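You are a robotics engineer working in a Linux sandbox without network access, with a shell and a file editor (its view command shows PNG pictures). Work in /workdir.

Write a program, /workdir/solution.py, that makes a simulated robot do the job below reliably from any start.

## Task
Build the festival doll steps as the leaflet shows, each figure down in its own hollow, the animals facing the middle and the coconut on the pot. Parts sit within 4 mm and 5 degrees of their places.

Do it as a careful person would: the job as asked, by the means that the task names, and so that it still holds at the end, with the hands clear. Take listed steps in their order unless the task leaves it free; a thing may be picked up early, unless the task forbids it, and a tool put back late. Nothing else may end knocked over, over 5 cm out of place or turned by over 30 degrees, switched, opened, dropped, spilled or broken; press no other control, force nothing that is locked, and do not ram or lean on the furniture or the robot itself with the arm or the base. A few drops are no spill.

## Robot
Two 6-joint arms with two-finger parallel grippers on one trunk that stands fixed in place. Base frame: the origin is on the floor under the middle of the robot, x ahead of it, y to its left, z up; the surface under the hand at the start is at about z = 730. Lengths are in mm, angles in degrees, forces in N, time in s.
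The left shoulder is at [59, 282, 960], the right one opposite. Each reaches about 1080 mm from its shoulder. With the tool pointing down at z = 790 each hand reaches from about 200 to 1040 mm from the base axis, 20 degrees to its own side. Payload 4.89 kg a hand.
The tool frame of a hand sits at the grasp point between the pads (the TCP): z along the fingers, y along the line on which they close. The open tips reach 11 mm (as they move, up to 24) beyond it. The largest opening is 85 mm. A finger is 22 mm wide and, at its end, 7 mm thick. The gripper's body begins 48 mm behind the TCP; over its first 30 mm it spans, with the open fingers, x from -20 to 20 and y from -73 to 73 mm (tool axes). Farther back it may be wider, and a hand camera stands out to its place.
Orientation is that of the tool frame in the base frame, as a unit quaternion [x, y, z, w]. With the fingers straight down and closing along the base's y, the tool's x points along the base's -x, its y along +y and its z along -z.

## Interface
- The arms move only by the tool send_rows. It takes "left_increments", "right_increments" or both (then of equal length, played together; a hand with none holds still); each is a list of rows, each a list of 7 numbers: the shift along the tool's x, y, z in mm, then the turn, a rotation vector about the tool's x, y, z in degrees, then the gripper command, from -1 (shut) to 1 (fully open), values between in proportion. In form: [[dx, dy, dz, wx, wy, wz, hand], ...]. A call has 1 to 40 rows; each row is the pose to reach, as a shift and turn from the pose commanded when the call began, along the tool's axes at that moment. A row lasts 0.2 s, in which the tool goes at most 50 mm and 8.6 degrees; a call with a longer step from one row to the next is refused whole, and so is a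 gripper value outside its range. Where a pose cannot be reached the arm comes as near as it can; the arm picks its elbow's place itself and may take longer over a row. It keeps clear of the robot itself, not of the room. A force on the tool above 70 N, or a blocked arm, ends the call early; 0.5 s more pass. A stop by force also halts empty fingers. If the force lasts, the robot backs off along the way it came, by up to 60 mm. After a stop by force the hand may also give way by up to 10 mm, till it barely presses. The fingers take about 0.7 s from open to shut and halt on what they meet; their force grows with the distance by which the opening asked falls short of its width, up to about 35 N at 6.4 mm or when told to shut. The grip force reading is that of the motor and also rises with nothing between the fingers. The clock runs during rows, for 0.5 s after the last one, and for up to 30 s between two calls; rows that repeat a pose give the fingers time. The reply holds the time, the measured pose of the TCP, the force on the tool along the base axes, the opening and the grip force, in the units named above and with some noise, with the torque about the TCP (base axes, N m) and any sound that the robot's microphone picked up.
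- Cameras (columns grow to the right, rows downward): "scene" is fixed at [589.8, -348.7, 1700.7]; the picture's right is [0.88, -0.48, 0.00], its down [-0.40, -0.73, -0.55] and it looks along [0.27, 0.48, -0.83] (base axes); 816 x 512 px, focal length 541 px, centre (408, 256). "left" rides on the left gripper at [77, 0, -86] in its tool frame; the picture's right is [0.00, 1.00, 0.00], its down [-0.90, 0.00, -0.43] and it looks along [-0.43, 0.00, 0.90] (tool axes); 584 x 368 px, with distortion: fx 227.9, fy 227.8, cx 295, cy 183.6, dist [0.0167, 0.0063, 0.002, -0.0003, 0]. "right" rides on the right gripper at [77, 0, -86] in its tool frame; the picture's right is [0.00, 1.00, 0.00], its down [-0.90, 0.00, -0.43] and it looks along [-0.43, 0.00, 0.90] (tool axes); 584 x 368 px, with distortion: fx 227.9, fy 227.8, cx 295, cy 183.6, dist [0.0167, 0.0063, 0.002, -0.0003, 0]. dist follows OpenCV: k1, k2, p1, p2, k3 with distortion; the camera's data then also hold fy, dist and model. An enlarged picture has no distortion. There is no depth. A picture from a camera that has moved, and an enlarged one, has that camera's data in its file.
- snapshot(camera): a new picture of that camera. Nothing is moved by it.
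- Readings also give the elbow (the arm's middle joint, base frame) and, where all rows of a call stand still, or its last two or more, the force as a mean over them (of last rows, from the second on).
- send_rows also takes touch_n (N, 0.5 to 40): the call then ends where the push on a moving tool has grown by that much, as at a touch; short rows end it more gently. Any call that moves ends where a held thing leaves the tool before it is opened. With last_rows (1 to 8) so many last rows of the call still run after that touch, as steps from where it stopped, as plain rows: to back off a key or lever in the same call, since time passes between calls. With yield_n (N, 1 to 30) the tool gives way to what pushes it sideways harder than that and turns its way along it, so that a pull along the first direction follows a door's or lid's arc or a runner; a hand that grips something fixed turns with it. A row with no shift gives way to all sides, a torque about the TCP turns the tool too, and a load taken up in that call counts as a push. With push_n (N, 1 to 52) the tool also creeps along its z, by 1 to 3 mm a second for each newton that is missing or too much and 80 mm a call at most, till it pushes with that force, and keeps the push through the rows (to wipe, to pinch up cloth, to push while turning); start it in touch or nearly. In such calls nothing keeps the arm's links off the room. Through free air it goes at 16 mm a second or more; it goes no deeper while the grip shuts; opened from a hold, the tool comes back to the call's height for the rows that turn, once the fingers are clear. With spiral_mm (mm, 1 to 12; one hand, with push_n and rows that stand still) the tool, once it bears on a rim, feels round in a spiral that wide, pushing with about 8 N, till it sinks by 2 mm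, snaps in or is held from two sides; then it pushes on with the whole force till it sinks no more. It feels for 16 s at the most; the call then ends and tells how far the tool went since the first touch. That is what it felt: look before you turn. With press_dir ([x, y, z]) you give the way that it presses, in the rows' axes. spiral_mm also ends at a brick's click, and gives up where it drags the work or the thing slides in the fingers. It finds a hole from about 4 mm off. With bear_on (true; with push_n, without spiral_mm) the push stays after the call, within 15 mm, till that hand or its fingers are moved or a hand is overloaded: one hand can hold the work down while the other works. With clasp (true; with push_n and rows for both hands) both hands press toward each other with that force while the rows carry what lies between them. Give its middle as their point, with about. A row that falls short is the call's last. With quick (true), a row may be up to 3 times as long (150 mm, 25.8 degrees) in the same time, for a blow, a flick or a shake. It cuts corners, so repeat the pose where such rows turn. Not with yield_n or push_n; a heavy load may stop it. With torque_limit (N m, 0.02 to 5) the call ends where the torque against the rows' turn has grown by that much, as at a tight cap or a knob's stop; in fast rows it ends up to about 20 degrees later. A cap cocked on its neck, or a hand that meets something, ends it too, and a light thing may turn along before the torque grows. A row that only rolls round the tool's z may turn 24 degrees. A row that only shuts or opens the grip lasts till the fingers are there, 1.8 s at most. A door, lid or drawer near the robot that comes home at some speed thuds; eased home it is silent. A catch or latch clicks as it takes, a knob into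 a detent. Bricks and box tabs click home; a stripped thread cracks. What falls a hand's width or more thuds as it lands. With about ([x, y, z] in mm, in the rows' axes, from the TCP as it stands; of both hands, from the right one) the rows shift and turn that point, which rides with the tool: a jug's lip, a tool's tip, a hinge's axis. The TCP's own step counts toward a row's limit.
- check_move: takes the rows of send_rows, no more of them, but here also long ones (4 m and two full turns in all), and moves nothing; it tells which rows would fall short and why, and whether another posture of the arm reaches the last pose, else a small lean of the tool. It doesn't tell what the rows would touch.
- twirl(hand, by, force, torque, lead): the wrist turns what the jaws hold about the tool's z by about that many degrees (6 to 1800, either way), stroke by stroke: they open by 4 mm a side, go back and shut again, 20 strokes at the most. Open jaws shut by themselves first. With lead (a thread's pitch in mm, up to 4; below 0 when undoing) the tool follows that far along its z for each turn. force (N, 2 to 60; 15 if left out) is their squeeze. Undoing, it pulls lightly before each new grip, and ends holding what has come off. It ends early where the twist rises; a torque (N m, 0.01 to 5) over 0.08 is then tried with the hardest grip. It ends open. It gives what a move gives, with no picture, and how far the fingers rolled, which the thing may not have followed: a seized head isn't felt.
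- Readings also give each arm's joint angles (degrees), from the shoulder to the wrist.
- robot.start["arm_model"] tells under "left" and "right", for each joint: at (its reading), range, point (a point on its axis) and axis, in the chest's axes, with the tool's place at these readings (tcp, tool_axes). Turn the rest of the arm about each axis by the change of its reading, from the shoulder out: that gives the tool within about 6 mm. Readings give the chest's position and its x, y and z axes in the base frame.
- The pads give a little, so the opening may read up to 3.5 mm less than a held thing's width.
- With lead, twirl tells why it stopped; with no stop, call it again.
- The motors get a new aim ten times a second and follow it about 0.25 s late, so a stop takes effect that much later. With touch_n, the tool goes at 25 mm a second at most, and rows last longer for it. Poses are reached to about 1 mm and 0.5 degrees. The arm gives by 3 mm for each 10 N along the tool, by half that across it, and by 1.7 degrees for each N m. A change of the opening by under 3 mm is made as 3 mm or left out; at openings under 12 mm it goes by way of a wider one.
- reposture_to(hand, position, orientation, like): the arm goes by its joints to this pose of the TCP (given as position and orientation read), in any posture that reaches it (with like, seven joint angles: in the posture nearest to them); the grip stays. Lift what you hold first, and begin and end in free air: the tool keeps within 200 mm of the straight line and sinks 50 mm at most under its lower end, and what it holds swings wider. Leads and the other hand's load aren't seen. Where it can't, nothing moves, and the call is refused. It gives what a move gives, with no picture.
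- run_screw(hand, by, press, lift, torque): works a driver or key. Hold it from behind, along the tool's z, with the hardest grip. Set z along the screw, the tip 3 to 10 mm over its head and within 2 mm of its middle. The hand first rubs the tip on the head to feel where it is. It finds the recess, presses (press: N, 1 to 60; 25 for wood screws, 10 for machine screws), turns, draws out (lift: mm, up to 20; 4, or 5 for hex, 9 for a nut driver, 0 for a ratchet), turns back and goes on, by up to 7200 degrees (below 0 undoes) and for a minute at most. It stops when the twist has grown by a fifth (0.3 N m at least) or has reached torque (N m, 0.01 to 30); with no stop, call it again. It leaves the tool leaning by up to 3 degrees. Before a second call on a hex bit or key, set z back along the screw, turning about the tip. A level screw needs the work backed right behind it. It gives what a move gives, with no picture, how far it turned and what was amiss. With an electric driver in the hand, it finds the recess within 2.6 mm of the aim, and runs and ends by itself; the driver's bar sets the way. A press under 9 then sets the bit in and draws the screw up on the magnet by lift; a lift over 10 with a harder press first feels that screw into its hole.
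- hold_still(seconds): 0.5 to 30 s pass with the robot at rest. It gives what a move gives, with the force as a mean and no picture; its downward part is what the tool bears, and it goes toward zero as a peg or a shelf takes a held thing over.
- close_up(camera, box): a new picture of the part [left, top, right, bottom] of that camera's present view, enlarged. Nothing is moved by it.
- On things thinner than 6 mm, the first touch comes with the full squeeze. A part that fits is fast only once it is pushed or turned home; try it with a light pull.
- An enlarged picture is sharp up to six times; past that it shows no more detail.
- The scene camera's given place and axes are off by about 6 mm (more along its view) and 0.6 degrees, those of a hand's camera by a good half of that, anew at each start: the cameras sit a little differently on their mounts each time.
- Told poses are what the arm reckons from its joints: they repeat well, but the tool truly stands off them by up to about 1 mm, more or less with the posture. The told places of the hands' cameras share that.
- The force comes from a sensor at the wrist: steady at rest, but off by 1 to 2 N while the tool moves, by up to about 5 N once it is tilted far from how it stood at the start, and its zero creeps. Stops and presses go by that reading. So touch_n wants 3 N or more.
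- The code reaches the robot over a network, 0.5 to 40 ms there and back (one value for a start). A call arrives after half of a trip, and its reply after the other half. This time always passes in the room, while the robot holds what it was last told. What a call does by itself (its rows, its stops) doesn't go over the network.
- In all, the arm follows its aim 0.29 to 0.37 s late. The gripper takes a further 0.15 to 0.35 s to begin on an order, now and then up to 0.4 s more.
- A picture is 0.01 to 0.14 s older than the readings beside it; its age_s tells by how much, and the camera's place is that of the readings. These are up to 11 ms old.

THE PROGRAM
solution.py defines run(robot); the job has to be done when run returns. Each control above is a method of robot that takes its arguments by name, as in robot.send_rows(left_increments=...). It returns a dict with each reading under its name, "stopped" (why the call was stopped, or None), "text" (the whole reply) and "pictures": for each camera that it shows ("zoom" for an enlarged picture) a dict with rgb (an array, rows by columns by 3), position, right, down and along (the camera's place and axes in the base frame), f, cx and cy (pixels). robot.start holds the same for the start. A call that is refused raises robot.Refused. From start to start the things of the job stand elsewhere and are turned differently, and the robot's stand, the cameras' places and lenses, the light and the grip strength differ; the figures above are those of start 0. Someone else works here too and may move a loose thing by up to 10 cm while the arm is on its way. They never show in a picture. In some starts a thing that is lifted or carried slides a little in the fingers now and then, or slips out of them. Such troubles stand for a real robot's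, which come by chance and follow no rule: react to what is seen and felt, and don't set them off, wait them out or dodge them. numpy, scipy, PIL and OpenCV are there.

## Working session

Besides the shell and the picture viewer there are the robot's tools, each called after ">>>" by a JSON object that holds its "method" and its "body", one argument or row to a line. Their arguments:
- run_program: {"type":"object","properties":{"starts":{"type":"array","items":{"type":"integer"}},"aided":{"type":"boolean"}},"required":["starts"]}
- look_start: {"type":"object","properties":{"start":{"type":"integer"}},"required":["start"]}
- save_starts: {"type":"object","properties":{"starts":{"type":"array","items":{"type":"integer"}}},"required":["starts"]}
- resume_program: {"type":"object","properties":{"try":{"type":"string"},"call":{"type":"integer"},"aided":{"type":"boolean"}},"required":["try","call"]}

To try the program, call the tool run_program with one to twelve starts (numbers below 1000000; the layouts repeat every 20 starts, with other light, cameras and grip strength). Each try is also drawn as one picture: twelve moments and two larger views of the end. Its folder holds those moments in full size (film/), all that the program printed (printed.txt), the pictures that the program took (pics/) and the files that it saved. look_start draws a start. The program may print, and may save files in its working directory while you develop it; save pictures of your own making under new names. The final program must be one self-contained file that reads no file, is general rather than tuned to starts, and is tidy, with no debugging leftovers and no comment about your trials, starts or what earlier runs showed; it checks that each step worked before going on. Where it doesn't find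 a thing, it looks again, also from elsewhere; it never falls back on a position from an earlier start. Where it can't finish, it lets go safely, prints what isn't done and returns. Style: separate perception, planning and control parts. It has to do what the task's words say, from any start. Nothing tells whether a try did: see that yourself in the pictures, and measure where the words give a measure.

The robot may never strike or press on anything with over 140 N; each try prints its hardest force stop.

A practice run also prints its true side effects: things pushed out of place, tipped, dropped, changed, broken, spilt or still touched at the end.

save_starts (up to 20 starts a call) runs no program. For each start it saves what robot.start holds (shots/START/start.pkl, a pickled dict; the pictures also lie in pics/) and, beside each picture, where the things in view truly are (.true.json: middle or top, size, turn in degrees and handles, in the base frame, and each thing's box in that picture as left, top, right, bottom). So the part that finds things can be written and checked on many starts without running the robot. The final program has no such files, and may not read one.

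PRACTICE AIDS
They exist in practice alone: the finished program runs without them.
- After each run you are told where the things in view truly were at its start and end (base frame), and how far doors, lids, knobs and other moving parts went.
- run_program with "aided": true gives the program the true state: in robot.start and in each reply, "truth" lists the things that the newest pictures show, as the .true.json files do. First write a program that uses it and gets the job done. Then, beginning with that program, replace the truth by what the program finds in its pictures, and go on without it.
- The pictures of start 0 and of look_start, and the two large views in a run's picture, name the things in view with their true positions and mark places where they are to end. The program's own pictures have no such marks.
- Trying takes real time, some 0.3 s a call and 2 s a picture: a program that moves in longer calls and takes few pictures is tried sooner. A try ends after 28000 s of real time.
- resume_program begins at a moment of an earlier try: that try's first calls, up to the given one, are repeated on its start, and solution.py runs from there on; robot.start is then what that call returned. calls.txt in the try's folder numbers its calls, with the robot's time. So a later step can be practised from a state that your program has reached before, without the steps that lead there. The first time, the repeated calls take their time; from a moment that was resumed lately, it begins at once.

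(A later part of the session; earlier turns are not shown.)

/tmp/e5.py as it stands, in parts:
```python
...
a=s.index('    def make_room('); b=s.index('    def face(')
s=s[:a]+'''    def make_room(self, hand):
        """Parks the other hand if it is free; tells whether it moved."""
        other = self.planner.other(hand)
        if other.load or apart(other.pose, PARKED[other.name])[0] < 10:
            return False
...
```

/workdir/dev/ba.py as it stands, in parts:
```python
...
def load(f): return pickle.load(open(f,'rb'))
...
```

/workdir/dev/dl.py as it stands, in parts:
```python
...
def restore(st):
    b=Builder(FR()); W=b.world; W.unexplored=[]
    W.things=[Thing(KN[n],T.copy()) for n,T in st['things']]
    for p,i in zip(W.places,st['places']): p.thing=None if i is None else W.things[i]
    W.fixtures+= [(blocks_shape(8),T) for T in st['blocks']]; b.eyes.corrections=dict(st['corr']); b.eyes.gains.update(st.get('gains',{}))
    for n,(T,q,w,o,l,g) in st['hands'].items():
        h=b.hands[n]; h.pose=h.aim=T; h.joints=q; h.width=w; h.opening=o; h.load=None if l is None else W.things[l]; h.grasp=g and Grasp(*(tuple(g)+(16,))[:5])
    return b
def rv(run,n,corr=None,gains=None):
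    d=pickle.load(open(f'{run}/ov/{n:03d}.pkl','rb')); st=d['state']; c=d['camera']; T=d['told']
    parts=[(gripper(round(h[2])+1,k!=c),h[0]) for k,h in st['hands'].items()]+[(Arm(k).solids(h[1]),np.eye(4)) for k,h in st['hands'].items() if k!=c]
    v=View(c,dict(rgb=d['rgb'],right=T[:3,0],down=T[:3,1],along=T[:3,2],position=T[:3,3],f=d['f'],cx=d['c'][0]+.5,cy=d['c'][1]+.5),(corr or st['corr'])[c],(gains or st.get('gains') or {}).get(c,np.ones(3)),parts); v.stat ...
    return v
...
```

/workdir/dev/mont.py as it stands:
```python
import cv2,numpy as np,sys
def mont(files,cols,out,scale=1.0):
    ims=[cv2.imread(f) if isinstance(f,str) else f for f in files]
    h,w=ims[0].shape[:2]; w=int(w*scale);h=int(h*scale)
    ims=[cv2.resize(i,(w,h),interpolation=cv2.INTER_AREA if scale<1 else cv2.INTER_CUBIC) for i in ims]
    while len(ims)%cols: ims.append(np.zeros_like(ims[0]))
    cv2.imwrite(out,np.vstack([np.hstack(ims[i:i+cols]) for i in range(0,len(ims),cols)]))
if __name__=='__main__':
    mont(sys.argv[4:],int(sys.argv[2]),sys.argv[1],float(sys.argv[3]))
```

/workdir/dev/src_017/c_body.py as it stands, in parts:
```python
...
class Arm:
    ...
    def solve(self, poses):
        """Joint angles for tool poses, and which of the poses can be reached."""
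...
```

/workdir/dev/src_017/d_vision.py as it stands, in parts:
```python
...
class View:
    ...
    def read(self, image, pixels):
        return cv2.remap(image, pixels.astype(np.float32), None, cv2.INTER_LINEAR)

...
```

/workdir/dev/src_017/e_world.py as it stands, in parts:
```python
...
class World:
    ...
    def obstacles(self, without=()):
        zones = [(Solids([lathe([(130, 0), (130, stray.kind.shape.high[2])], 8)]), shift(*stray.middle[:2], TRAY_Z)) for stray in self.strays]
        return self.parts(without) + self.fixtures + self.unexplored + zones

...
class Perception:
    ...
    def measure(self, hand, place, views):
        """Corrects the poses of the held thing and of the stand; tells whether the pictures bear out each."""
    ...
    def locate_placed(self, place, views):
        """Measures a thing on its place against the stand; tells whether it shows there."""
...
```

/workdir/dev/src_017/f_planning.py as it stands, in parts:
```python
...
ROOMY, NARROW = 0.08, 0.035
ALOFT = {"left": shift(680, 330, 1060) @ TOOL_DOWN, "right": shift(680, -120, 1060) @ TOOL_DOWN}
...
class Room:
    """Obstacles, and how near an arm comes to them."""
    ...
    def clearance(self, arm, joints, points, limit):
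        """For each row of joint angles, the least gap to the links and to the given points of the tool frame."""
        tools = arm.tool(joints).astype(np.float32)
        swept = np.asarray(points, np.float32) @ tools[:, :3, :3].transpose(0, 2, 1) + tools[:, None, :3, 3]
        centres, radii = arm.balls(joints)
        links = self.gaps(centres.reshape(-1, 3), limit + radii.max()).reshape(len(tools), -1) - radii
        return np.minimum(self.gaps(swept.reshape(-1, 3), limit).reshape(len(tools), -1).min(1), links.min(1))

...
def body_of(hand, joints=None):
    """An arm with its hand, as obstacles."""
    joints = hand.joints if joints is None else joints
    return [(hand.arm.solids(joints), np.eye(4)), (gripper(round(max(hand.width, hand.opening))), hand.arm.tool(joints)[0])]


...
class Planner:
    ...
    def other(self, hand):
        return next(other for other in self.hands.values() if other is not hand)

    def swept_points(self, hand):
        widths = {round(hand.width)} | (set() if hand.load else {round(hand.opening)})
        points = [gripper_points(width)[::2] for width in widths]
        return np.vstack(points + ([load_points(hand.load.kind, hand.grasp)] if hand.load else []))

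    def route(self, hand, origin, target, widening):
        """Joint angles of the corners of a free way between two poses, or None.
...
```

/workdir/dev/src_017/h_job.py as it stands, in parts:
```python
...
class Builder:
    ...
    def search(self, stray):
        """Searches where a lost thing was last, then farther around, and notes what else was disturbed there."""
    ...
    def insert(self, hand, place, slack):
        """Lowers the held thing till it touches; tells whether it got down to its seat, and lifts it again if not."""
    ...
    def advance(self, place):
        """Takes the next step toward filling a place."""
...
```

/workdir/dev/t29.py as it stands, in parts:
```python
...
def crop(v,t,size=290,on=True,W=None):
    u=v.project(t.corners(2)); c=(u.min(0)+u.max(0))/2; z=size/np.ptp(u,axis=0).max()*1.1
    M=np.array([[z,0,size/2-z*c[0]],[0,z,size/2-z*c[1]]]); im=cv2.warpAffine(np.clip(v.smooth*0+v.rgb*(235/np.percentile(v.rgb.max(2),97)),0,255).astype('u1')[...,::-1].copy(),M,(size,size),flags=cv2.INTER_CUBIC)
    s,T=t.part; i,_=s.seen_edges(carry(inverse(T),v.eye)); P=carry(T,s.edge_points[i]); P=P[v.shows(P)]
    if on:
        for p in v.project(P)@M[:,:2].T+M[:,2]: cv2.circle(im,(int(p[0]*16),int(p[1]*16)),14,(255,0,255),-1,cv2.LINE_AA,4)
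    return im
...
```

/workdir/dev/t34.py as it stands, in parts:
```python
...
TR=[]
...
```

```bash
cd /workdir && grep -h -E "discover leaflet|MISSING .*leaflet" runs/01[3-7]_start*/log.txt | cut -c14-90; python3 dev/mont.py view/a.png 2 1 runs/017_start40/ov/002.jpg runs/017_start41/ov/002.jpg runs/017_start40/ov/003.jpg runs/017_start41/ov/003.jpg
```

```text
discover leaflet (1064.2 458.4 732.0 y11.2 l0.6) 0.64 
discover leaflet (1080.8 507.0 729.6 y8.2 l0.2) 0.63 
discover leaflet (1090.9 475.0 728.5 y5.2 l0.3) 0.72 
discover leaflet (1110.7 523.4 728.4 y19.4 l0.3) 0.59 
discover leaflet (1105.4 475.8 729.0 y17.7 l0.4) 0.74 
discover leaflet (1112.1 532.6 731.3 y16.1 l0.5) 0.66 
discover leaflet (1064.3 458.6 732.1 y11.1 l0.6) 0.64 
discover leaflet (1080.8 506.9 729.5 y8.2 l0.2) 0.63 
discover leaflet (1090.9 475.0 728.5 y5.2 l0.3) 0.71 
discover leaflet (1111.3 523.4 728.8 y19.4 l0.2) 0.60 
discover leaflet (1105.4 475.8 729.0 y17.7 l0.3) 0.71 
discover leaflet (1080.6 506.5 729.7 y8.2 l0.2) 0.70 
discover leaflet (1084.9 467.4 732.2 y9.4 l0.6) 0.69 
discover leaflet (1073.0 439.8 729.6 y8.8 l0.4) 0.61 
discover leaflet (1130.9 499.5 728.8 y25.0 l0.4) 0.83 
discover leaflet (1108.3 487.5 728.9 y18.7 l0.2) 0.75 
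discover leaflet (1078.0 472.0 732.4 y-1.2 l0.6) 0.67 
discover leaflet (1096.7 450.2 731.2 y13.1 l0.3) 0.63 
discover leaflet (1087.0 376.0 732.6 y17.8 l0.7) 0.73 
discover leaflet (1109.2 513.6 731.7 y16.5 l0.4) 0.65 
discover leaflet (1057.9 461.3 730.1 y5.7 l0.3) 0.68 
discover leaflet (1111.0 425.9 729.8 y8.2 l0.3) 0.53 
discover leaflet (1067.1 426.8 730.0 y-170.8 l0.0) 0.40 
discover leaflet (1087.9 476.8 732.7 y10.6 l0.7) 0.79 
discover leaflet (1103.1 530.9 729.4 y18.2 l0.1) 0.44 
discover leaflet (1105.6 467.1 729.9 y23.5 l0.3) 0.56 
discover leaflet (1091.0 498.6 729.6 y18.9 l0.2) 0.71 
discover leaflet (1098.6 458.9 729.6 y15.4 l0.4) 0.58 
discover leaflet (1072.5 492.9 728.6 y-0.8 l0.2) 0.70 
discover leaflet (1058.4 422.0 729.8 y10.3 l0.1) 0.49 
discover leaflet (1083.0 382.4 729.3 y15.3 l0.0) 0.54 
discover leaflet (1114.9 512.6 731.0 y15.4 l0.5) 0.83 
```

View /workdir/view/a.png

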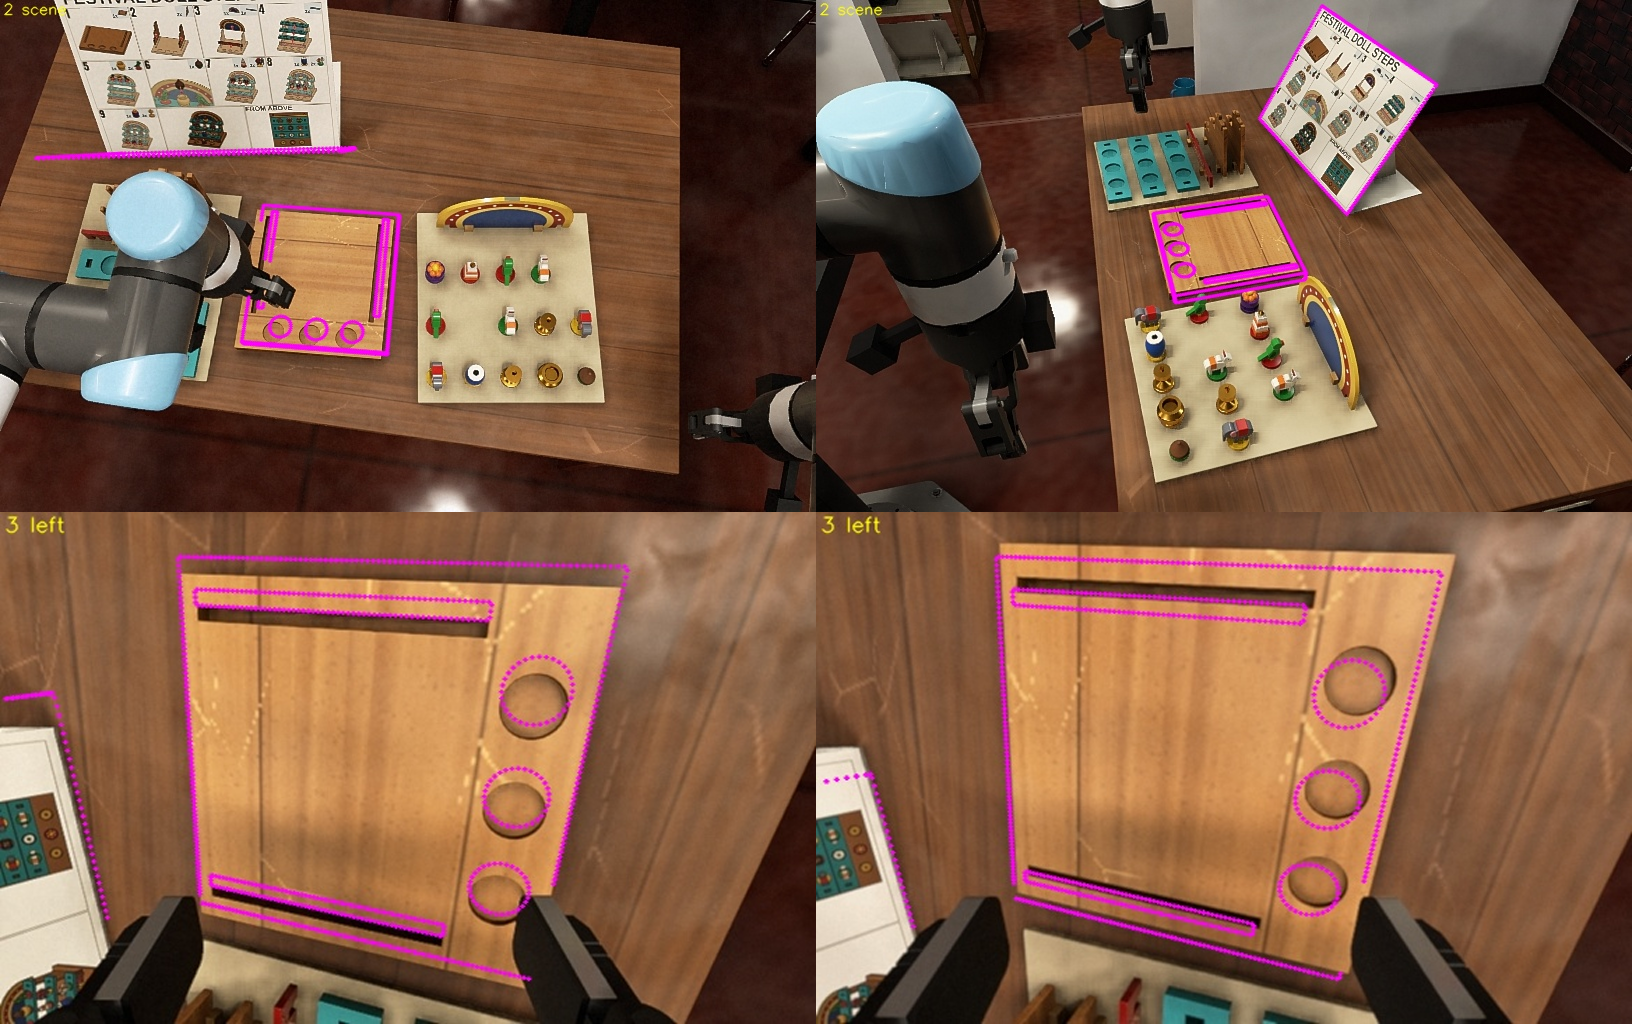

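```bash
cd /workdir && awk '/FILL top tread/{f=1} f' runs/017_start43/log.txt | grep -v " look " | head -n 50 | cut -c1-170
```

```text
 308.1 c145 ==== FILL top tread cpu100
 308.1 c145  reach left tread (736 485 766 t0 a-141) w 31.6 g9.0
 315.3 c146   travel left 3 (737 486 802 t1 a-135) e91 err1.2
 315.3 c147   locate tread True 0.74 [-0.1 0.2 0.2 0.2 -0.0 0.1] (735.7 515.1 736.9 y-179.0 l0.3) true[-0.8 -0.1  0.6]y-89.0
 315.3 c148   gone [] 
 318.8 c149   slide left True {'touch_n': 6} err [0.1 0.1 0.0 0.2 0.1 -0.1] F [-0.3, -0.3, -0.1] w48.0
 320.8 c150   close True w31.6/31.6 [-0.2, -0.6, 3.0]
 322.0 c151  slide left True  err [-0.4 -0.1 0.2 0.2 0.1 -0.1] F [-0.5, 0.0, -1.5] w31.6
 322.0 c151  put
 325.6 c152   STOPPED stopped in row 12 (left hand): the held thing left the tool; the commanded pose is now the measured one
 325.6 c152   check_grip w0.0/31.6
 327.0 c153   TROUBLE put the tread slipped out of the fingers
 327.0 c153  search
 330.9 c154   travel right 2 (479 -440 1029 t0 a117) e116 err1.3
 332.7 c155   travel left 2 (798 278 1012 t5 a-3) e67 err1.9
 335.8 c157   travel left 2 (780 184 993 t15 a41) e71 err1.3
 335.8 c158   gone [] 
 335.8 c158   discover tread (885.0 400.4 759.6 y-117.5 l167.2) 0.59 true[0.1 0.7 1.8]y152.0
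 335.8 c158   examine
 354.6 c159    travel left 2 (803 403 921 t20 a-1) e91 err0.9
 357.8 c161    travel left 2 (850 327 921 t20 a64) e66 err0.7
 362.8 c163    travel left 2 (853 477 921 t20 a-66) e66 err0.4
 371.4 c166    travel left 2 (906 401 939 t0 a44) e40 err0.4
 371.4 c167    discover tread (885.4 400.0 760.3 y-117.5 l167.2) 0.63 true[-0.2  1.1  1. ]y152.0
 371.4 c167  reach left tread (822 431 770 t13 a46) w 50 g11.0
 404.2 c168   travel left 3 (816 425 805 t13 a46) e83 err0.5
 404.2 c169   locate tread True 0.79 [-0.7 0.9 -0.1 0.1 -0.5 -0.0] (884.7 400.9 760.2 y-117.5 l166.8) true[0.4 0.2 1.2]y152.0
 404.2 c170   gone [] 
 407.9 c171   slide left True {'touch_n': 6} err [0.1 -0.1 -0.1 -0.0 -0.0 0.0] F [0.1, -0.8, 0.2] w66.4
 409.9 c172   close True w50.0/50.0 [-0.3, -0.9, 0.2]
 411.1 c173  slide left True  err [-0.2 -0.3 0.2 0.0 0.1 0.1] F [0.1, -1.0, -1.1] w50.0
 411.1 c173  hand_over
 411.1 c173   TROUBLE hand_over the left arm has no free way
 411.1 c173  hand_over
 411.1 c173   TROUBLE hand_over the left arm has no free way
 411.1 c173  hand_over
 411.1 c173   TROUBLE hand_over the left arm has no free way
 411.1 c173  hand_over
 411.1 c173   TROUBLE hand_over the left arm has no free way
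 411.1 c173  hand_over
 411.1 c173   TROUBLE hand_over the left arm has no free way
 411.1 c173  hand_over
 411.1 c173   TROUBLE hand_over the left arm has no free way
 411.1 c173  hand_over
 411.1 c173   TROUBLE hand_over the left arm has no free way
 411.1 c173  hand_over
 411.1 c173   TROUBLE hand_over the left arm has no free way
 411.1 c173  hand_over
 411.1 c173   TROUBLE hand_over the left arm has no free way
 411.1 c173  hand_over
```

```bash
cd /workdir && for s in 44 46; do grep -B9 -A1 "slipped" runs/017_start$s/log.txt | cut -c1-170; echo; done; grep -h "reach .* tread" runs/017*/log.txt | awk '{print $(NF-1), $NF}' | sort | uniq -c
```

```text
 301.1 c135   slide left True {'rest': 2} err [0.0 -0.1 -0.8 0.0 0.2 -0.1] F [0.0, -1.0, -0.4] w50.0
 301.1 c135   insert False
 303.2 c136   travel right 2 (716 -32 989 t45 a65) e96 err0.5
 303.2 c137   look 60 left f234
 303.2 c138   look 61 right f736
 303.2 c138   inhand True 0.67 [-0.1 -0.2 -5.3 -0.1 -0.4 -0.1]
 303.2 c138   measure [1, 1] 0.68 0.64 held [-0.1 -0.1 -5.3 -0.1 -0.5 -0.1] seat [-0.3 0.2 0.3 -0.0 -0.1 -0.0] off [-8.8 -1.0 15.1 -0.1 -0.2 -0.1]
 309.2 c139   STOPPED stopped in row 8 (left hand): the held thing left the tool; the commanded pose is now the measured one
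 309.2 c139   check_grip w39.2/50.0
 310.5 c140   TROUBLE put the tread slipped out of the fingers
 310.5 c140  search

 291.7 c128   locate tread True 0.75 [-0.3 0.1 0.4 0.3 -0.1 0.0] (738.6 540.9 737.0 y175.8 l0.2) true[0.4 0.1 0.5]y-94.0
 291.7 c129   look 60 left f233
 291.7 c129   gone [] 
 295.2 c130   slide left True {'touch_n': 6} err [0.2 -0.6 0.5 -0.2 0.1 -0.1] F [0.6, 0.6, 0.4] w47.3
 296.7 c131   close True w31.7/31.6 [0.8, 0.2, 0.6]
 297.9 c132  slide left True  err [-0.1 -0.5 0.1 -0.0 -0.3 0.0] F [1.1, 0.8, -0.5] w31.7
 297.9 c132  put
 301.4 c133   STOPPED stopped in row 11 (left hand): the held thing left the tool; the commanded pose is now the measured one
 301.4 c133   check_grip w0.0/31.7
 302.9 c134   TROUBLE put the tread slipped out of the fingers
 302.9 c134  search

     10 31.6 g9.0
     15 50 g0.0
      1 50 g11.0
```

```bash
cd /workdir && cat dev/t15.py | head -n 40; grep " look " runs/017_start43/log.txt | tail -n 5; tail -n 12 runs/017_start43/log.txt | cut -c1-150
```

```text
exec(open('dev/dl.py').read())
class R: 
    def __init__(s,k): s.start=pickle.load(open(f'shots/{k}/start.pkl','rb'))
def truth(s):
    import json; T={}
    for c in ('scene','left','right'):
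        for t in json.load(open(f'shots/{s}/pics/000_{c}.true.json'))['things']: T[(t['name'],tuple(t['centre']))]=t
    return list(T.values())
KN={k.name:k for k in(BASE,SIDE,APRON,ARCH,TREAD,PARROT,ELEPHANT,COW,TOWER,DRUM,POT,LAMP,BASKET,COCONUT)}; KN['trayL']=BOARD_TRAY; KN['trayR']=FIGURE_TRAY
def mk(s):
    b=Builder(R(s)); W=b.world; W.unexplored=[]
    for n,T in layout(truth(s)):
        W.things.append(Thing(KN[n],T))
        if KN[n].blocks is not None: W.fixtures.append((blocks_shape(8),T@turn(Z,KN[n].blocks)))
    return b
def tele(h,T): h.pose=h.aim=T; h.joints=h.arm.solve(T)[0][0]
def desc(T): z=T[:3,2]; return f't{np.degrees(np.arccos(-z[2])):.0f}'
def sim(s,verbose=True):
    b=mk(s); W,P=b.world,b.planner; out=[]
    for h in b.hands.values(): tele(h,PARKED[h.name])
    pull=P.base_shift(); W.move_stand(shift(*pull)); out.append(f'pull{np.linalg.norm(pull):.0f}')
    def go(h,T):
        t=time.time(); r=P.route(h,T,.08)
        if r is None: o=P.other(h); (o.load or tele(o,PARKED[o.name])); r=P.route(h,T,.08) or P.route(h,T,.04)
        tele(h,T)
        if h.load: h.load.pose=T@inverse(h.grasp.pose)
        return ('!NOROUTE' if r is None else str(len(r)))+(f'[{time.time()-t:.0f}s]' if time.time()-t>2 else '')
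    for pl in W.places:
        t0=time.time(); txt=pl.name.replace(' ','_')+':'
        for k in range(6):
            h=next((h for h in b.hands.values() if h.load),None)
            if h is None:
                c=P.choose_pick(pl,W.loose(pl.kind))
                if c is None: txt+='!NOPICK'; break
                h,th,g=c; h.width=h.opening=P.opening_for(h,th,g); txt+=f'{h.name[0]}{desc(th.pose@g.pose)}c{P.take_costs(h,th,[g])[0]:.0f}r'+go(h,th.pose@g.pose@shift(0,0,-g.back))
                h.width=g.width; h.load,h.grasp=th,g; tele(h,shift(0,0,LIFT)@th.pose@g.pose); continue
            seat,cost=P.choose_seat(h,pl); rg=cost>25 and P.choose_regrasp(h,h.load,h.grasp,P.onward_costs(pl,h.load)); th=h.load
            if rg and rg[1] is None:
                txt+='>SPOT'+go(h,shift(0,0,LIFT)@rg[0]@h.grasp.pose); th.pose=rg[0]; h.load=None; tele(h,rg[0]@h.grasp.pose@shift(0,0,-h.grasp.back))
            elif rg:
 362.8 c164    look 70 left f335
 371.4 c167    look 71 left f311
 404.2 c169   look 72 left f306
 404.2 c170   look 73 left f233
 444.1 c175    look 74 left f246
 411.1 c173  hand_over
 411.1 c173   TROUBLE hand_over the left arm has no free way
 411.1 c173 withdraw
 411.1 c173  set_aside
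 411.1 c173   set_down
 444.1 c174    travel left 3 (676 601 785 t0 a-0) e99 err0.7
 444.1 c175    look 74 left f246
 444.1 c175    inhand True 0.79 [-0.1 -0.2 -0.3 0.3 0.7 0.3]
 447.3 c176    slide left False {'touch_n': 3} err [0.2 0.1 8.0 -0.2 0.1 0.3] F [-1.1, -0.3, 1.2] w50.0
 450.7 c178    slide left True {'rest': 1} err [-0.1 -0.3 -0.0 -0.2 0.1 0.3] F [-0.2, -0.6, -0.6] w55.2
 455.9 c179  travel left 2 (480 520 1029 t0 a180) e115 err0.7
 457.3 c180  travel right 2 (479 -440 1029 t0 a117) e116 err1.1
```

```bash
cd /workdir && cat > dev/t47.py <<'E'
# mock replay from a look: python3 dev/t47.py run look
exec(open('dev/t34.py').read().split("if __name__=='__main__'")[0])
st=pickle.load(open(f'runs/{sys.argv[1]}/ov/{int(sys.argv[2]):03d}.pkl','rb'))['state']
b=restore(st); b.base_is_near=True; W,P=b.world,b.planner
pl=next(p for p in W.places if not p.thing)
_go=Builder.go
def go(s,h,T):
    try: _go(s,h,T)
    except Trouble:
        print('NOWAY',h.name,h.joints.round(),h.arm.solve(T)[0].round(),T[:3,3].round()); global LAST; LAST=h,T; raise
Builder.go=go
n=0
for i in range(10):
    if pl.thing or n>0: break
    try: b.advance(pl)
    except Trouble as e: TR.append('!'+str(e)); n+=1
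print(pl.name,TR)
if n:
    h,T=LAST; room=Room(W.obstacles([h.load])+body_of(P.other(h))); pts=P.swept_points(h)
    (a,c),ok=h.arm.solve([h.pose,T]); print(ok,room.clearance(h.arm,np.linspace(a,c,12),pts,30))
    print(P.route(h,h.pose,ALOFT[h.name],NARROW),P.route(h,ALOFT[h.name],T,NARROW))
E
python3 dev/t47.py 017_start43 73
```

```text
Traceback (most recent call last):
  File "/workdir/dev/t47.py", line 4, in <module>
    b=restore(st); b.base_is_near=True; W,P=b.world,b.planner
  File "<string>", line 41, in restore
KeyError: 'leaflet'
```

```bash
cd /workdir && sed -i "s/^KN={k.name:k for k in(BASE.*/KN['trayL']=BOARD_TRAY; KN['trayR']=FIGURE_TRAY/" dev/t15.py && python3 dev/t47.py 017_start43 73
```

```text
NOWAY left [ -9.  46.  83. 139.  98. 143.] [[ 18.  58.  90. 238.  78.  45.]] [767.  -7. 949.]
top tread ['l:tret13/g11', 'HO', '!the left arm has no free way']
[ True  True] [ 3.44 -3.96 -5.31 -5.2  -5.34 -5.47 -3.49 -3.85  5.83 17.67 21.31 24.19]
None [array([-4.09, 17.12, 82.3 , 99.42, 90.  , -4.09]), array([ 18.33,  58.4 ,  89.78, 238.17,  78.33,  45.  ])]
```

```bash
cd /workdir && for s in 41 44 46 47 49; do awk '/FILL coconut/{f=1} /FILL tower/{f=0} f' runs/017_start$s/log.txt | grep -E "reach|locate|close|inhand|measure|insert|seated|touch_n': 4| look " | cut -c8-170 | grep -v "look.*f233"; echo; done
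```

```text
c209  reach left coconut (699 -215 775 t10 a-9) w 27 g1.1
c211   look 87 left f594
c211   locate coconut True 0.71 [1.4 1.7 -1.4 0.0 0.1 -1.0] (703.8 -214.2 738.7 y-89.7 l0.1) 
c214   close True w26.0/27.0 [-0.7, -0.1, 0.9]
c217   look 89 left f362
c217   inhand True 0.65 [1.3 0.2 -1.4 -0.2 2.7 0.1]
c217   measure [1, 1] 0.65 0.43 held [1.3 0.2 -1.5 -0.2 3.0 0.0] seat [-0.2 0.5 0.1 -0.1 0.1 0.0] off [-7.3 -0.3 18.9 -0.2 2.9 -0.1]
c218   slide left False {'touch_n': 4} err [0.1 -0.5 11.3 0.0 -0.1 -0.0] F [-0.5, 0.2, 1.6] w26.0
c219   insert False
c221   look 90 left f368
c222   look 91 right f798
c222   inhand True 0.45 [-3.2 0.7 3.3 1.1 0.2 0.2]
c222   measure [1, 1] 0.48 0.37 held [-3.3 1.1 3.1 1.4 0.8 0.4] seat [-0.2 -0.1 0.1 0.0 0.0 0.0] off [-12.6 1.2 22.7 1.4 0.7 0.3]
c223   slide left False {'touch_n': 4} err [-0.3 -0.0 6.7 0.2 0.0 0.3] F [-0.5, 0.2, 1.9] w26.0
c223   insert True
c226   look 92 left f436
c227   look 93 right f887
c227   seated coconut True 0.54 seat [0.2 0.1 -0.0 -0.0 0.1 -0.0] off [-0.6 -0.4 0.7 -0.2 0.1 -1.4] 

c218  reach left coconut (713 -199 774 t0 a83) w 27 g1.0
c220   look 89 left f597
c220   locate coconut True 0.63 [-0.4 1.8 -0.9 -0.0 0.0 -0.8] (712.9 -197.6 737.1 y25.3 l0.2) 
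c223   close True w26.0/27.0 [-0.3, -1.2, 0.9]
c226   look 91 left f358
c226   inhand True 0.68 [0.5 -0.7 -0.1 -0.7 1.6 0.0]
c226   measure [1, 1] 0.65 0.38 held [0.6 -0.8 -0.3 -0.8 1.9 0.1] seat [0.1 0.4 -1.0 -0.8 -0.1 -0.4] off [-8.6 -1.4 20.2 -0.0 2.1 0.4]
c227   slide left False {'touch_n': 4} err [-0.2 -0.3 12.0 0.1 0.1 -0.1] F [-0.3, -0.9, 1.7] w26.0
c228   insert False
c230   look 92 left f358
c231   look 93 right f812
c231   inhand True 0.51 [-2.1 1.0 3.0 1.0 -1.6 0.4]
c231   measure [1, 1] 0.51 0.39 held [-2.1 1.2 3.1 1.1 -1.8 0.3] seat [0.1 0.2 0.1 -0.0 0.0 -0.0] off [-10.9 -0.1 22.8 1.3 -1.7 0.3]
c232   slide left False {'touch_n': 4} err [-0.1 0.4 6.8 0.1 -0.2 0.2] F [-0.4, -1.0, 1.3] w26.0
c232   insert True
c235   look 94 left f433
c236   look 95 right f906
c236   seated coconut True 0.56 seat [0.0 0.2 -0.3 -0.0 -0.1 0.0] off [-0.4 0.1 0.7 0.3 0.5 -0.1] 

c205  reach left coconut (732 -237 774 t10 a-36) w 27 g1.1
c208   look 88 left f571
c208   locate coconut True 0.66 [1.0 -1.4 -2.2 0.0 0.0 5.1] (736.3 -241.0 736.5 y-90.6 l0.0) 
c211   close True w25.9/27.0 [0.6, 0.3, 0.9]
c214   look 90 left f353
c214   inhand True 0.49 [2.2 -1.8 -2.0 0.6 1.8 -0.9]
c214   measure [1, 1] 0.48 0.4 held [2.5 -2.0 -2.3 0.6 1.9 -1.1] seat [0.9 1.5 0.3 -0.1 0.0 0.1] off [-8.4 -3.6 17.5 0.9 1.7 -1.1]
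c216   look 91 left f352
c217   look 92 right f767
c217   inhand True 0.37 [0.0 0.4 -0.1 0.2 0.2 0.9]
c217   measure [1, 1] 0.37 0.39 held [0.0 0.5 -0.0 0.2 0.1 1.0] seat [0.0 -0.0 0.0 0.1 0.0 0.0] off [-8.4 -3.1 17.4 1.0 1.8 -0.2]
c218   slide left False {'touch_n': 4} err [-0.5 0.8 10.0 0.2 0.2 -0.2] F [0.3, 0.1, 1.8] w25.9
c219   insert False
c221   look 93 left f361
c222   look 94 right f807
c222   inhand True 0.31 [-1.7 0.4 1.8 0.1 0.6 -0.5]
c222   measure [1, 1] 0.3 0.42 held [-1.9 0.5 1.9 0.1 0.6 -0.6] seat [0.1 0.2 0.1 -0.0 -0.0 0.0] off [-11.2 1.0 21.5 0.3 0.8 -0.9]
c223   slide left False {'touch_n': 4} err [-0.1 -0.1 11.8 -0.2 -0.1 0.2] F [1.0, 0.2, 1.0] w25.9
c224   insert False
c226   look 95 left f357
c227   look 96 right f889
c227   inhand True 0.42 [-2.6 1.3 2.2 0.7 1.9 0.2]
c227   measure [1, 1] 0.43 0.36 held [-2.7 1.2 2.3 0.4 2.1 -0.1] seat [-0.2 -0.5 -0.4 0.0 -0.1 0.0] off [-11.8 1.4 22.7 0.2 2.1 0.1]
c228   slide left False {'touch_n': 4} err [-0.2 0.2 6.1 0.1 0.2 -0.0] F [0.7, 0.2, 0.9] w25.9
c228   insert True
c231   look 97 left f421
c232   look 98 right f985
c232   seated coconut True 0.51 seat [0.0 0.2 0.3 -0.0 -0.3 0.0] off [-1.4 -0.1 0.4 0.1 0.8 -0.2] 

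c195  reach left coconut (683 -219 774 t0 a63) w 27 g1.0
c197   look 83 left f564
c197   locate coconut True 0.67 [1.6 1.8 -0.8 -0.0 0.0 -2.6] (684.6 -216.7 737.6 y31.4 l0.1) 
c200   close True w26.7/27.0 [1.2, 0.3, -0.8]
c203   look 85 left f339
c203   inhand True 0.62 [2.3 0.4 -1.0 -0.5 0.5 -0.0]
c203   measure [1, 1] 0.62 0.35 held [2.5 0.5 -1.3 -0.6 0.5 -0.2] seat [1.1 -0.5 0.9 0.0 0.2 0.1] off [-7.8 1.4 17.1 -0.6 0.3 -0.1]
c205   look 86 left f337
c206   look 87 right f870
c206   inhand True 0.5 [-3.6 0.6 4.2 0.9 -0.6 -0.9]
c206   measure [1, 1] 0.49 0.34 held [-3.9 0.1 4.5 0.4 -0.7 -1.5] seat [0.0 0.0 -0.1 0.0 -0.0 -0.0] off [-11.6 1.5 21.7 -0.2 -0.4 -1.6]
c207   slide left False {'touch_n': 4} err [-0.2 0.6 7.1 -0.2 -0.0 0.0] F [1.1, -0.2, 0.4] w26.7
c207   insert True
c210   look 88 left f408
c211   look 89 right f968
c211   seated coconut True 0.51 seat [-0.0 0.2 -0.0 -0.2 -0.4 -0.1] off [-0.0 -0.4 1.3 -0.2 0.2 -1.0] 

c209  reach left coconut (703 -213 775 t0 a38) w 27 g1.0
c211   look 92 left f653
c211   locate coconut True 0.74 [1.3 0.9 -1.2 0.0 0.0 0.4] (704.0 -212.0 738.1 y-86.7 l0.1) 
c214   close True w26.5/27.0 [0.1, 0.2, 1.0]
c217   look 94 left f391
c217   inhand True 0.6 [0.6 0.2 -0.1 -0.4 0.9 0.2]
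c217   measure [1, 1] 0.59 0.33 held [0.5 0.2 0.0 -0.3 0.8 0.4] seat [0.4 0.1 0.5 -0.2 0.1 -0.1] off [-8.5 0.0 20.0 -0.1 0.6 0.5]
c218   slide left False {'touch_n': 4} err [0.0 -0.1 4.5 -0.2 0.2 -0.1] F [-0.3, -0.2, 1.7] w26.5
c218   insert True
c221   look 95 left f480
c221   seated coconut True 0.63 seat [-0.1 0.1 -0.5 0.0 -0.2 0.0] off [-0.7 -0.1 -0.5 -0.2 0.5 0.7] 
```

```bash
cd /workdir && cat dev/t29.py; echo ------; cat dev/t32.py; echo -----; cat dev/t44.py
```

```text
exec(open('dev/dl.py').read())
def crop(v,t,size=290,on=True,W=None):
    u=v.project(t.corners(2)); c=(u.min(0)+u.max(0))/2; z=size/np.ptp(u,axis=0).max()*1.1
    M=np.array([[z,0,size/2-z*c[0]],[0,z,size/2-z*c[1]]]); im=cv2.warpAffine(np.clip(v.smooth*0+v.rgb*(235/np.percentile(v.rgb.max(2),97)),0,255).astype('u1')[...,::-1].copy(),M,(size,size),flags=cv2.INTER_CUBIC)
    s,T=t.part; i,_=s.seen_edges(carry(inverse(T),v.eye)); P=carry(T,s.edge_points[i]); P=P[v.shows(P)]
    if on:
        for p in v.project(P)@M[:,:2].T+M[:,2]: cv2.circle(im,(int(p[0]*16),int(p[1]*16)),14,(255,0,255),-1,cv2.LINE_AA,4)
    return im
def best_views(r,kind,n=6):
    out=[]
    for k,c in looks(r):
        if k<15: continue
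        v=rv(r,k); b=restore(rv(r,max(k,23)).state)
        for t in b.world.all(kind):
            P=carry(t.pose,kind.shape.face_points[::5]); sh=v.shows(P,b.world.parts([t])).mean()
            if sh>.9 and t not in [h.load for h in b.hands.values()]:
                d=unit(carry(inverse(t.pose),v.eye)); out.append((v.scale(t.middle),d,k,v,t,b))
    out.sort(key=lambda e:-e[0]); sel=[]
    for e in out:
        if all(e[1]@x[1]<0.96 if kind.fold else abs(e[1][2]-x[1][2])>.06 for x in sel): sel.append(e)
    return sel[:n]
if __name__=='__main__':
    rows=[]
    for name in sys.argv[1:]:
        row=[]
        for sc,d,k,v,t,b in best_views('runs/014_start13',KN[name]):
            g=Guess([t.part],shift(*t.middle),(3,3,.5,.3,.3,8)); fit([g],[v],b.world.parts([t])); t.pose=g.pose
            im=crop(v,t); cv2.putText(im,'%d e%.2f c%.2f'%(k,edge_support(*t.part,[v])[0],colour_support(*t.part,[v])),(3,14),0,.5,(0,255,255)); row.append(im)
        rows.append(np.hstack(row+[np.zeros_like(row[0])]*(6-len(row))))
    cv2.imwrite('view/a.png',np.vstack(rows))
------
exec(open('dev/t29.py').read().split("if __name__")[0])
P=dict(bw=16.2,sw=17.0,hw=14.0,ew=17.6,lw=14,tw=6.5,sx0=-11.5,sx1=3,sz0=26.5,sz1=44,bx=-3,bz=31.3,brx=16.8,brz=12.2,hx=13.7,hz=37.2,hr=9.1,ex=9.8,ez=36.4,erx=4.3,erz=7,l0=-13,l1=-6.3,l2=2,l3=8.7,t0=19,t1=23,tz=15.5)
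def mk(p):
    g=type('P',(),p)
    return Shape([foot("yellow"),("grey", box(g.l0,g.l1,-g.lw/2,g.lw/2, 8, 22)), ("grey", box(g.l2,g.l3,-g.lw/2,g.lw/2, 8, 22)),
        ("grey", prism(oval(g.bx,g.bz,g.brx,g.brz), g.bw)),("red", box(g.sx0,g.sx1,-g.sw/2,g.sw/2,g.sz0,g.sz1)),
        ("grey", prism(oval(g.hx,g.hz,g.hr,g.hr), g.hw)),("pink", prism(oval(g.ex,g.ez,g.erx,g.erz), g.ew)),
        ("grey", prism([(17.5, 30), (22.5, 34), (g.t1,g.tz), (g.t0,g.tz)], g.tw))])
items=[]
r='runs/015_start13'; b=restore(endstate(r)); t=min(b.world.all(ELEPHANT),key=lambda t:t.middle[0])
for k in (27,28,29,30): items.append([rv(r,k),t.pose])
for sc,d,k,v,t,b in best_views('runs/014_start13',ELEPHANT)[:5]: items.append([v,t.pose])
def score(s,upd=False):
    tot=0
    for it in items:
        v,T=it; g=Guess([(s,T)],T@shift(0,0,20),(3,3,.5,.3,.3,8)); fit([g],[v],(),(2,1,.8) if upd else (1,))
        if upd: it[1]=g.pose
        p,_,n,o,c=edges_in_view(v,s,g.pose,(),1.0); tot+=np.mean(c*np.exp(-.5*(o/v.scale(p)/.35)**2))
    return tot/len(items)
score(mk(P),True); best=score(mk(P),True); print(best)
for step in (.6,.4,.25):
    for k in P:
        for sg in (1,-1):
            ok=False
            for _ in range(3):
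                q=dict(P); q[k]=round(q[k]+sg*step,2)
                if q['sw']<q['bw']+.3 or q['ew']<q['hw']+.5: break
                sc=score(mk(q))
                if sc>best+.001: best=sc; P=q; ok=True
                else: break
            if ok: break
    score(mk(P),True); best=score(mk(P)); print(round(best,3),P,flush=True)
K=Kind('e',mk(P),1); row=[crop(v,Thing(K,T),380) for v,T in items[:8]]
cv2.imwrite('view/a.png',np.vstack([np.hstack(row[:4]),np.hstack(row[4:])]))
-----
exec(open('dev/dl.py').read())
import re
def measured(r,want):
    L=open(r+'/log.txt').read().split('\n'); place=None
    for i,l in enumerate(L):
        if 'FILL' in l: place=l.split('FILL ')[1].rsplit(' ',1)[0]
        if ' measure ' not in l or place!=want: continue
        j=i-1-(' inhand ' in L[i-1]); ns=[]
        while ' look ' in L[j]: ns.insert(0,int(L[j].split()[3])); j-=1
        vs=[rv(r,n) for n in ns]; b=restore(vs[0].state); pl=next(p for p in b.world.places if p.name==place); h=b.hands[vs[0].camera]
        b.eyes.measure(h,pl,vs); return b,h,vs
def resid(v,t,others,z=3):
    e=edges_in_view(v,*t.part,others,1.0); u=v.project(e.points); lo=np.maximum(u.min(0)-12,0).astype(int); hi=np.minimum(u.max(0)+12,v.size).astype(int)
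    im=np.clip(v.rgb*(255/np.percentile(v.rgb.max(2),90)),0,255).astype('u1')[lo[1]:hi[1],lo[0]:hi[0],::-1]; im=cv2.resize(im,None,fx=z,fy=z,interpolation=cv2.INTER_CUBIC)
    for a,f,c,o in zip(u,e.found,e.clarity,e.offsets):
        cv2.circle(im,tuple(int(x*16) for x in (a-lo+.5)*z),20,(0,255,0) if c*np.exp(-.5*(o/.85)**2)>.5 else (255,0,255),-1,cv2.LINE_AA,4)
    return im
if __name__=='__main__':
    ims=[]
    for s in sys.argv[2:]:
        b,h,vs=measured('runs/'+s,sys.argv[1]); t=h.load; o=b.world.parts([t])
        print([ (round(edge_support(*t.part,[v],o)[0],2),round(colour_support(*t.part,[v],o),2)) for v in vs])
        im=resid(vs[-1],t,o); c=np.zeros((620,760,3),'u1'); c[:im.shape[0],:im.shape[1]]=im[:620,:760]; ims.append(c)
    cv2.imwrite('view/a.png',np.hstack(ims))
```

```bash
cd /workdir && cat > dev/t48.py <<'E'
import sys,glob,re,collections,numpy as np
np.set_printoptions(suppress=True,precision=1,linewidth=200)
D=collections.defaultdict(list)
for r in sorted(glob.glob(f'runs/{sys.argv[1]}*')):
    place=None
    for l in open(r+'/log.txt'):
        if 'FILL' in l: place=l.split('FILL ')[1].rsplit(' ',1)[0].split()[-1]; n=0; ins=0; row={}
        f=lambda k:[float(x) for x in re.search(k+r' \[(.*?)\]',l)[1].split()]
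        if ' locate ' in l: row['loc']=[float(x) for x in re.search(r'\[(.*?)\]',l)[1].split()][:3]; row['ml']=float(l.split('locate ')[1].split()[2])
        if ' measure ' in l:
            n+=1
            if n==1: row['held']=f('held')[:3]; row['seat']=f('seat')[:3]; row['m']=[float(x) if x!='None' else np.nan for x in l.split('] ')[1].split()[:2]]
        if ' slide ' in l and ("touch_n': 4" in l or "touch_n': 9" in l):
            ins+=1
            if ins==1: row['z']=f('err')[2]
        if ' seated ' in l and 'z' in row and 'loc' in row:
            row['ms']=float(l.split(' seat ')[0].split()[-1].replace('None','nan')); D[place].append(np.r_[row['loc'],row['held'],row['seat'],row['z'],ins,10*row['ml'],10*np.array(row['m']),10*row['ms']]); row={}
print('kind n | locate xyz | held xyz | seat xyz | z ins | m: loc held bearer seated   (median; min for m)')
for k,v in D.items(): v=np.array(v); print(f'{k:9s}{len(v):3d}',np.median(v,0)[:10],round(v[:,10].mean(),2),np.nanmedian(v,0)[11:],np.nanmin(v,0)[11:])
E
python3 dev/t48.py 017
```

```text
kind n | locate xyz | held xyz | seat xyz | z ins | m: loc held bearer seated   (median; min for m)
side      17 [-0.2 -0.3  0.2  0.5  0.4  1.  -0.1  0.2 -0.5  6.5] 1.29 [5.6 5.3 6.9 5.7] [4.6 4.1 2.5 2.6]
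arch       8 [-0.5 -0.8 -0.4 -0.1  1.1  0.5  0.  -0.2  0.1  6. ] 1.12 [6.3 5.  6.6 5.4] [5.5 4.7 6.1 5.1]
apron      8 [-0.9  0.   0.   0.6  0.3  1.4 -0.1 -0.   0.1  5.3] 1.0 [6.8 4.5 6.4 4.8] [5.2 2.5 5.8 4.4]
tread     22 [-0.1 -0.1  0.2  0.4  0.2  0.5 -0.1  0.1  0.1  5. ] 1.0 [7.1 7.  6.3 7.2] [3.9 5.5 5.4 5.9]
pot        7 [ 0.6  0.8 -0.2 -0.8  0.2  1.3  0.1  0.  -0.2  6.8] 1.0 [6.8 4.3 6.2 4.8] [6.6 3.3 5.5 4.4]
parrot    14 [ 0.1 -0.2 -0.9  0.2  0.1 -0.2  0.   0.  -0.2  5.6] 1.0 [6.2 6.  5.1 5.4] [5.6 5.  2.8 4.5]
coconut    7 [ 1.3  0.9 -1.2  1.3  0.2 -1.1  0.2  0.3  0.3 11.3] 1.86 [6.9 6.2 3.8 5.4] [6.3 4.8 3.3 5.1]
tower      7 [-0.3  1.1  0.  -0.2 -0.1  0.1  0.  -0.3  0.1  6.4] 1.0 [5.5 5.1 6.6 5.3] [4.8 3.5 4.9 4.7]
elephant  14 [-0.2  0.5 -0.3 -0.5  0.1  0.4 -0.2  0.   0.2  5.9] 1.0 [5.9 5.7 5.9 5.5] [5.2 5.  4.4 5. ]
drum       7 [-0.6  1.3 -0.6 -0.7  0.   1.   0.6  0.2 -0.8  7.1] 1.14 [6.8 5.9 6.5 5.9] [6.2 5.6 4.8 5.2]
cow       14 [-0.3  0.3 -0.1  0.1  0.3  0.2 -0.2  0.   0.1  6.2] 1.14 [4.6 4.6 6.  5. ] [3.9 3.9 4.7 4.2]
basket     7 [-0.1  0.3 -0.8 -0.1  0.   0.8  0.3  0.2 -0.2  7. ] 1.0 [6.  4.7 5.1 5.1] [4.9 4.6 4.2 4.2]
lamp      14 [ 0.6  0.8 -0.8 -0.1  0.3  0.2  0.2 -0.1  0.   6. ] 1.07 [7.5 5.8 5.7 6.4] [6.9 4.9 2.9 5.4]
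```

```bash
cd /workdir && cat > dev/t49.py <<'E'
exec(open('dev/t29.py').read().split("if __name__")[0])
import re
def pairs(r,want):
    L=open(r+'/log.txt').read().split('\n'); place=None
    for i,l in enumerate(L):
        if 'FILL' in l: place=l.split('FILL ')[1].rsplit(' ',1)[0]
        if not(' measure ' in l or ' seated ' in l) or place!=want: continue
        j=i-1-(' inhand ' in L[i-1]); ns=[]
        while ' look ' in L[j]: ns.insert(0,int(L[j].split()[3])); j-=1
        if len(ns)<2: continue
        vs=[rv(r,n) for n in ns]; b=restore(vs[0].state); pl=next(p for p in b.world.places if p.name==place); h=b.hands[vs[0].camera]
        if ' measure ' in l: b.eyes.measure(h,pl,vs); yield b,h.load,vs,1
        else: b.eyes.locate_placed(pl,vs); yield b,pl.thing,vs,0
if __name__=='__main__':
    cols=[]
    for s in (41,44,47):
        for b,t,vs,held in pairs(f'runs/017_start{s}','coconut'):
            cols.append(np.vstack([crop(v,t,270,on) for v in vs for on in (0,1)]))
    cv2.imwrite('view/a.png',np.hstack(cols))
E
python3 dev/t49.py
```

```text
(no output)
```

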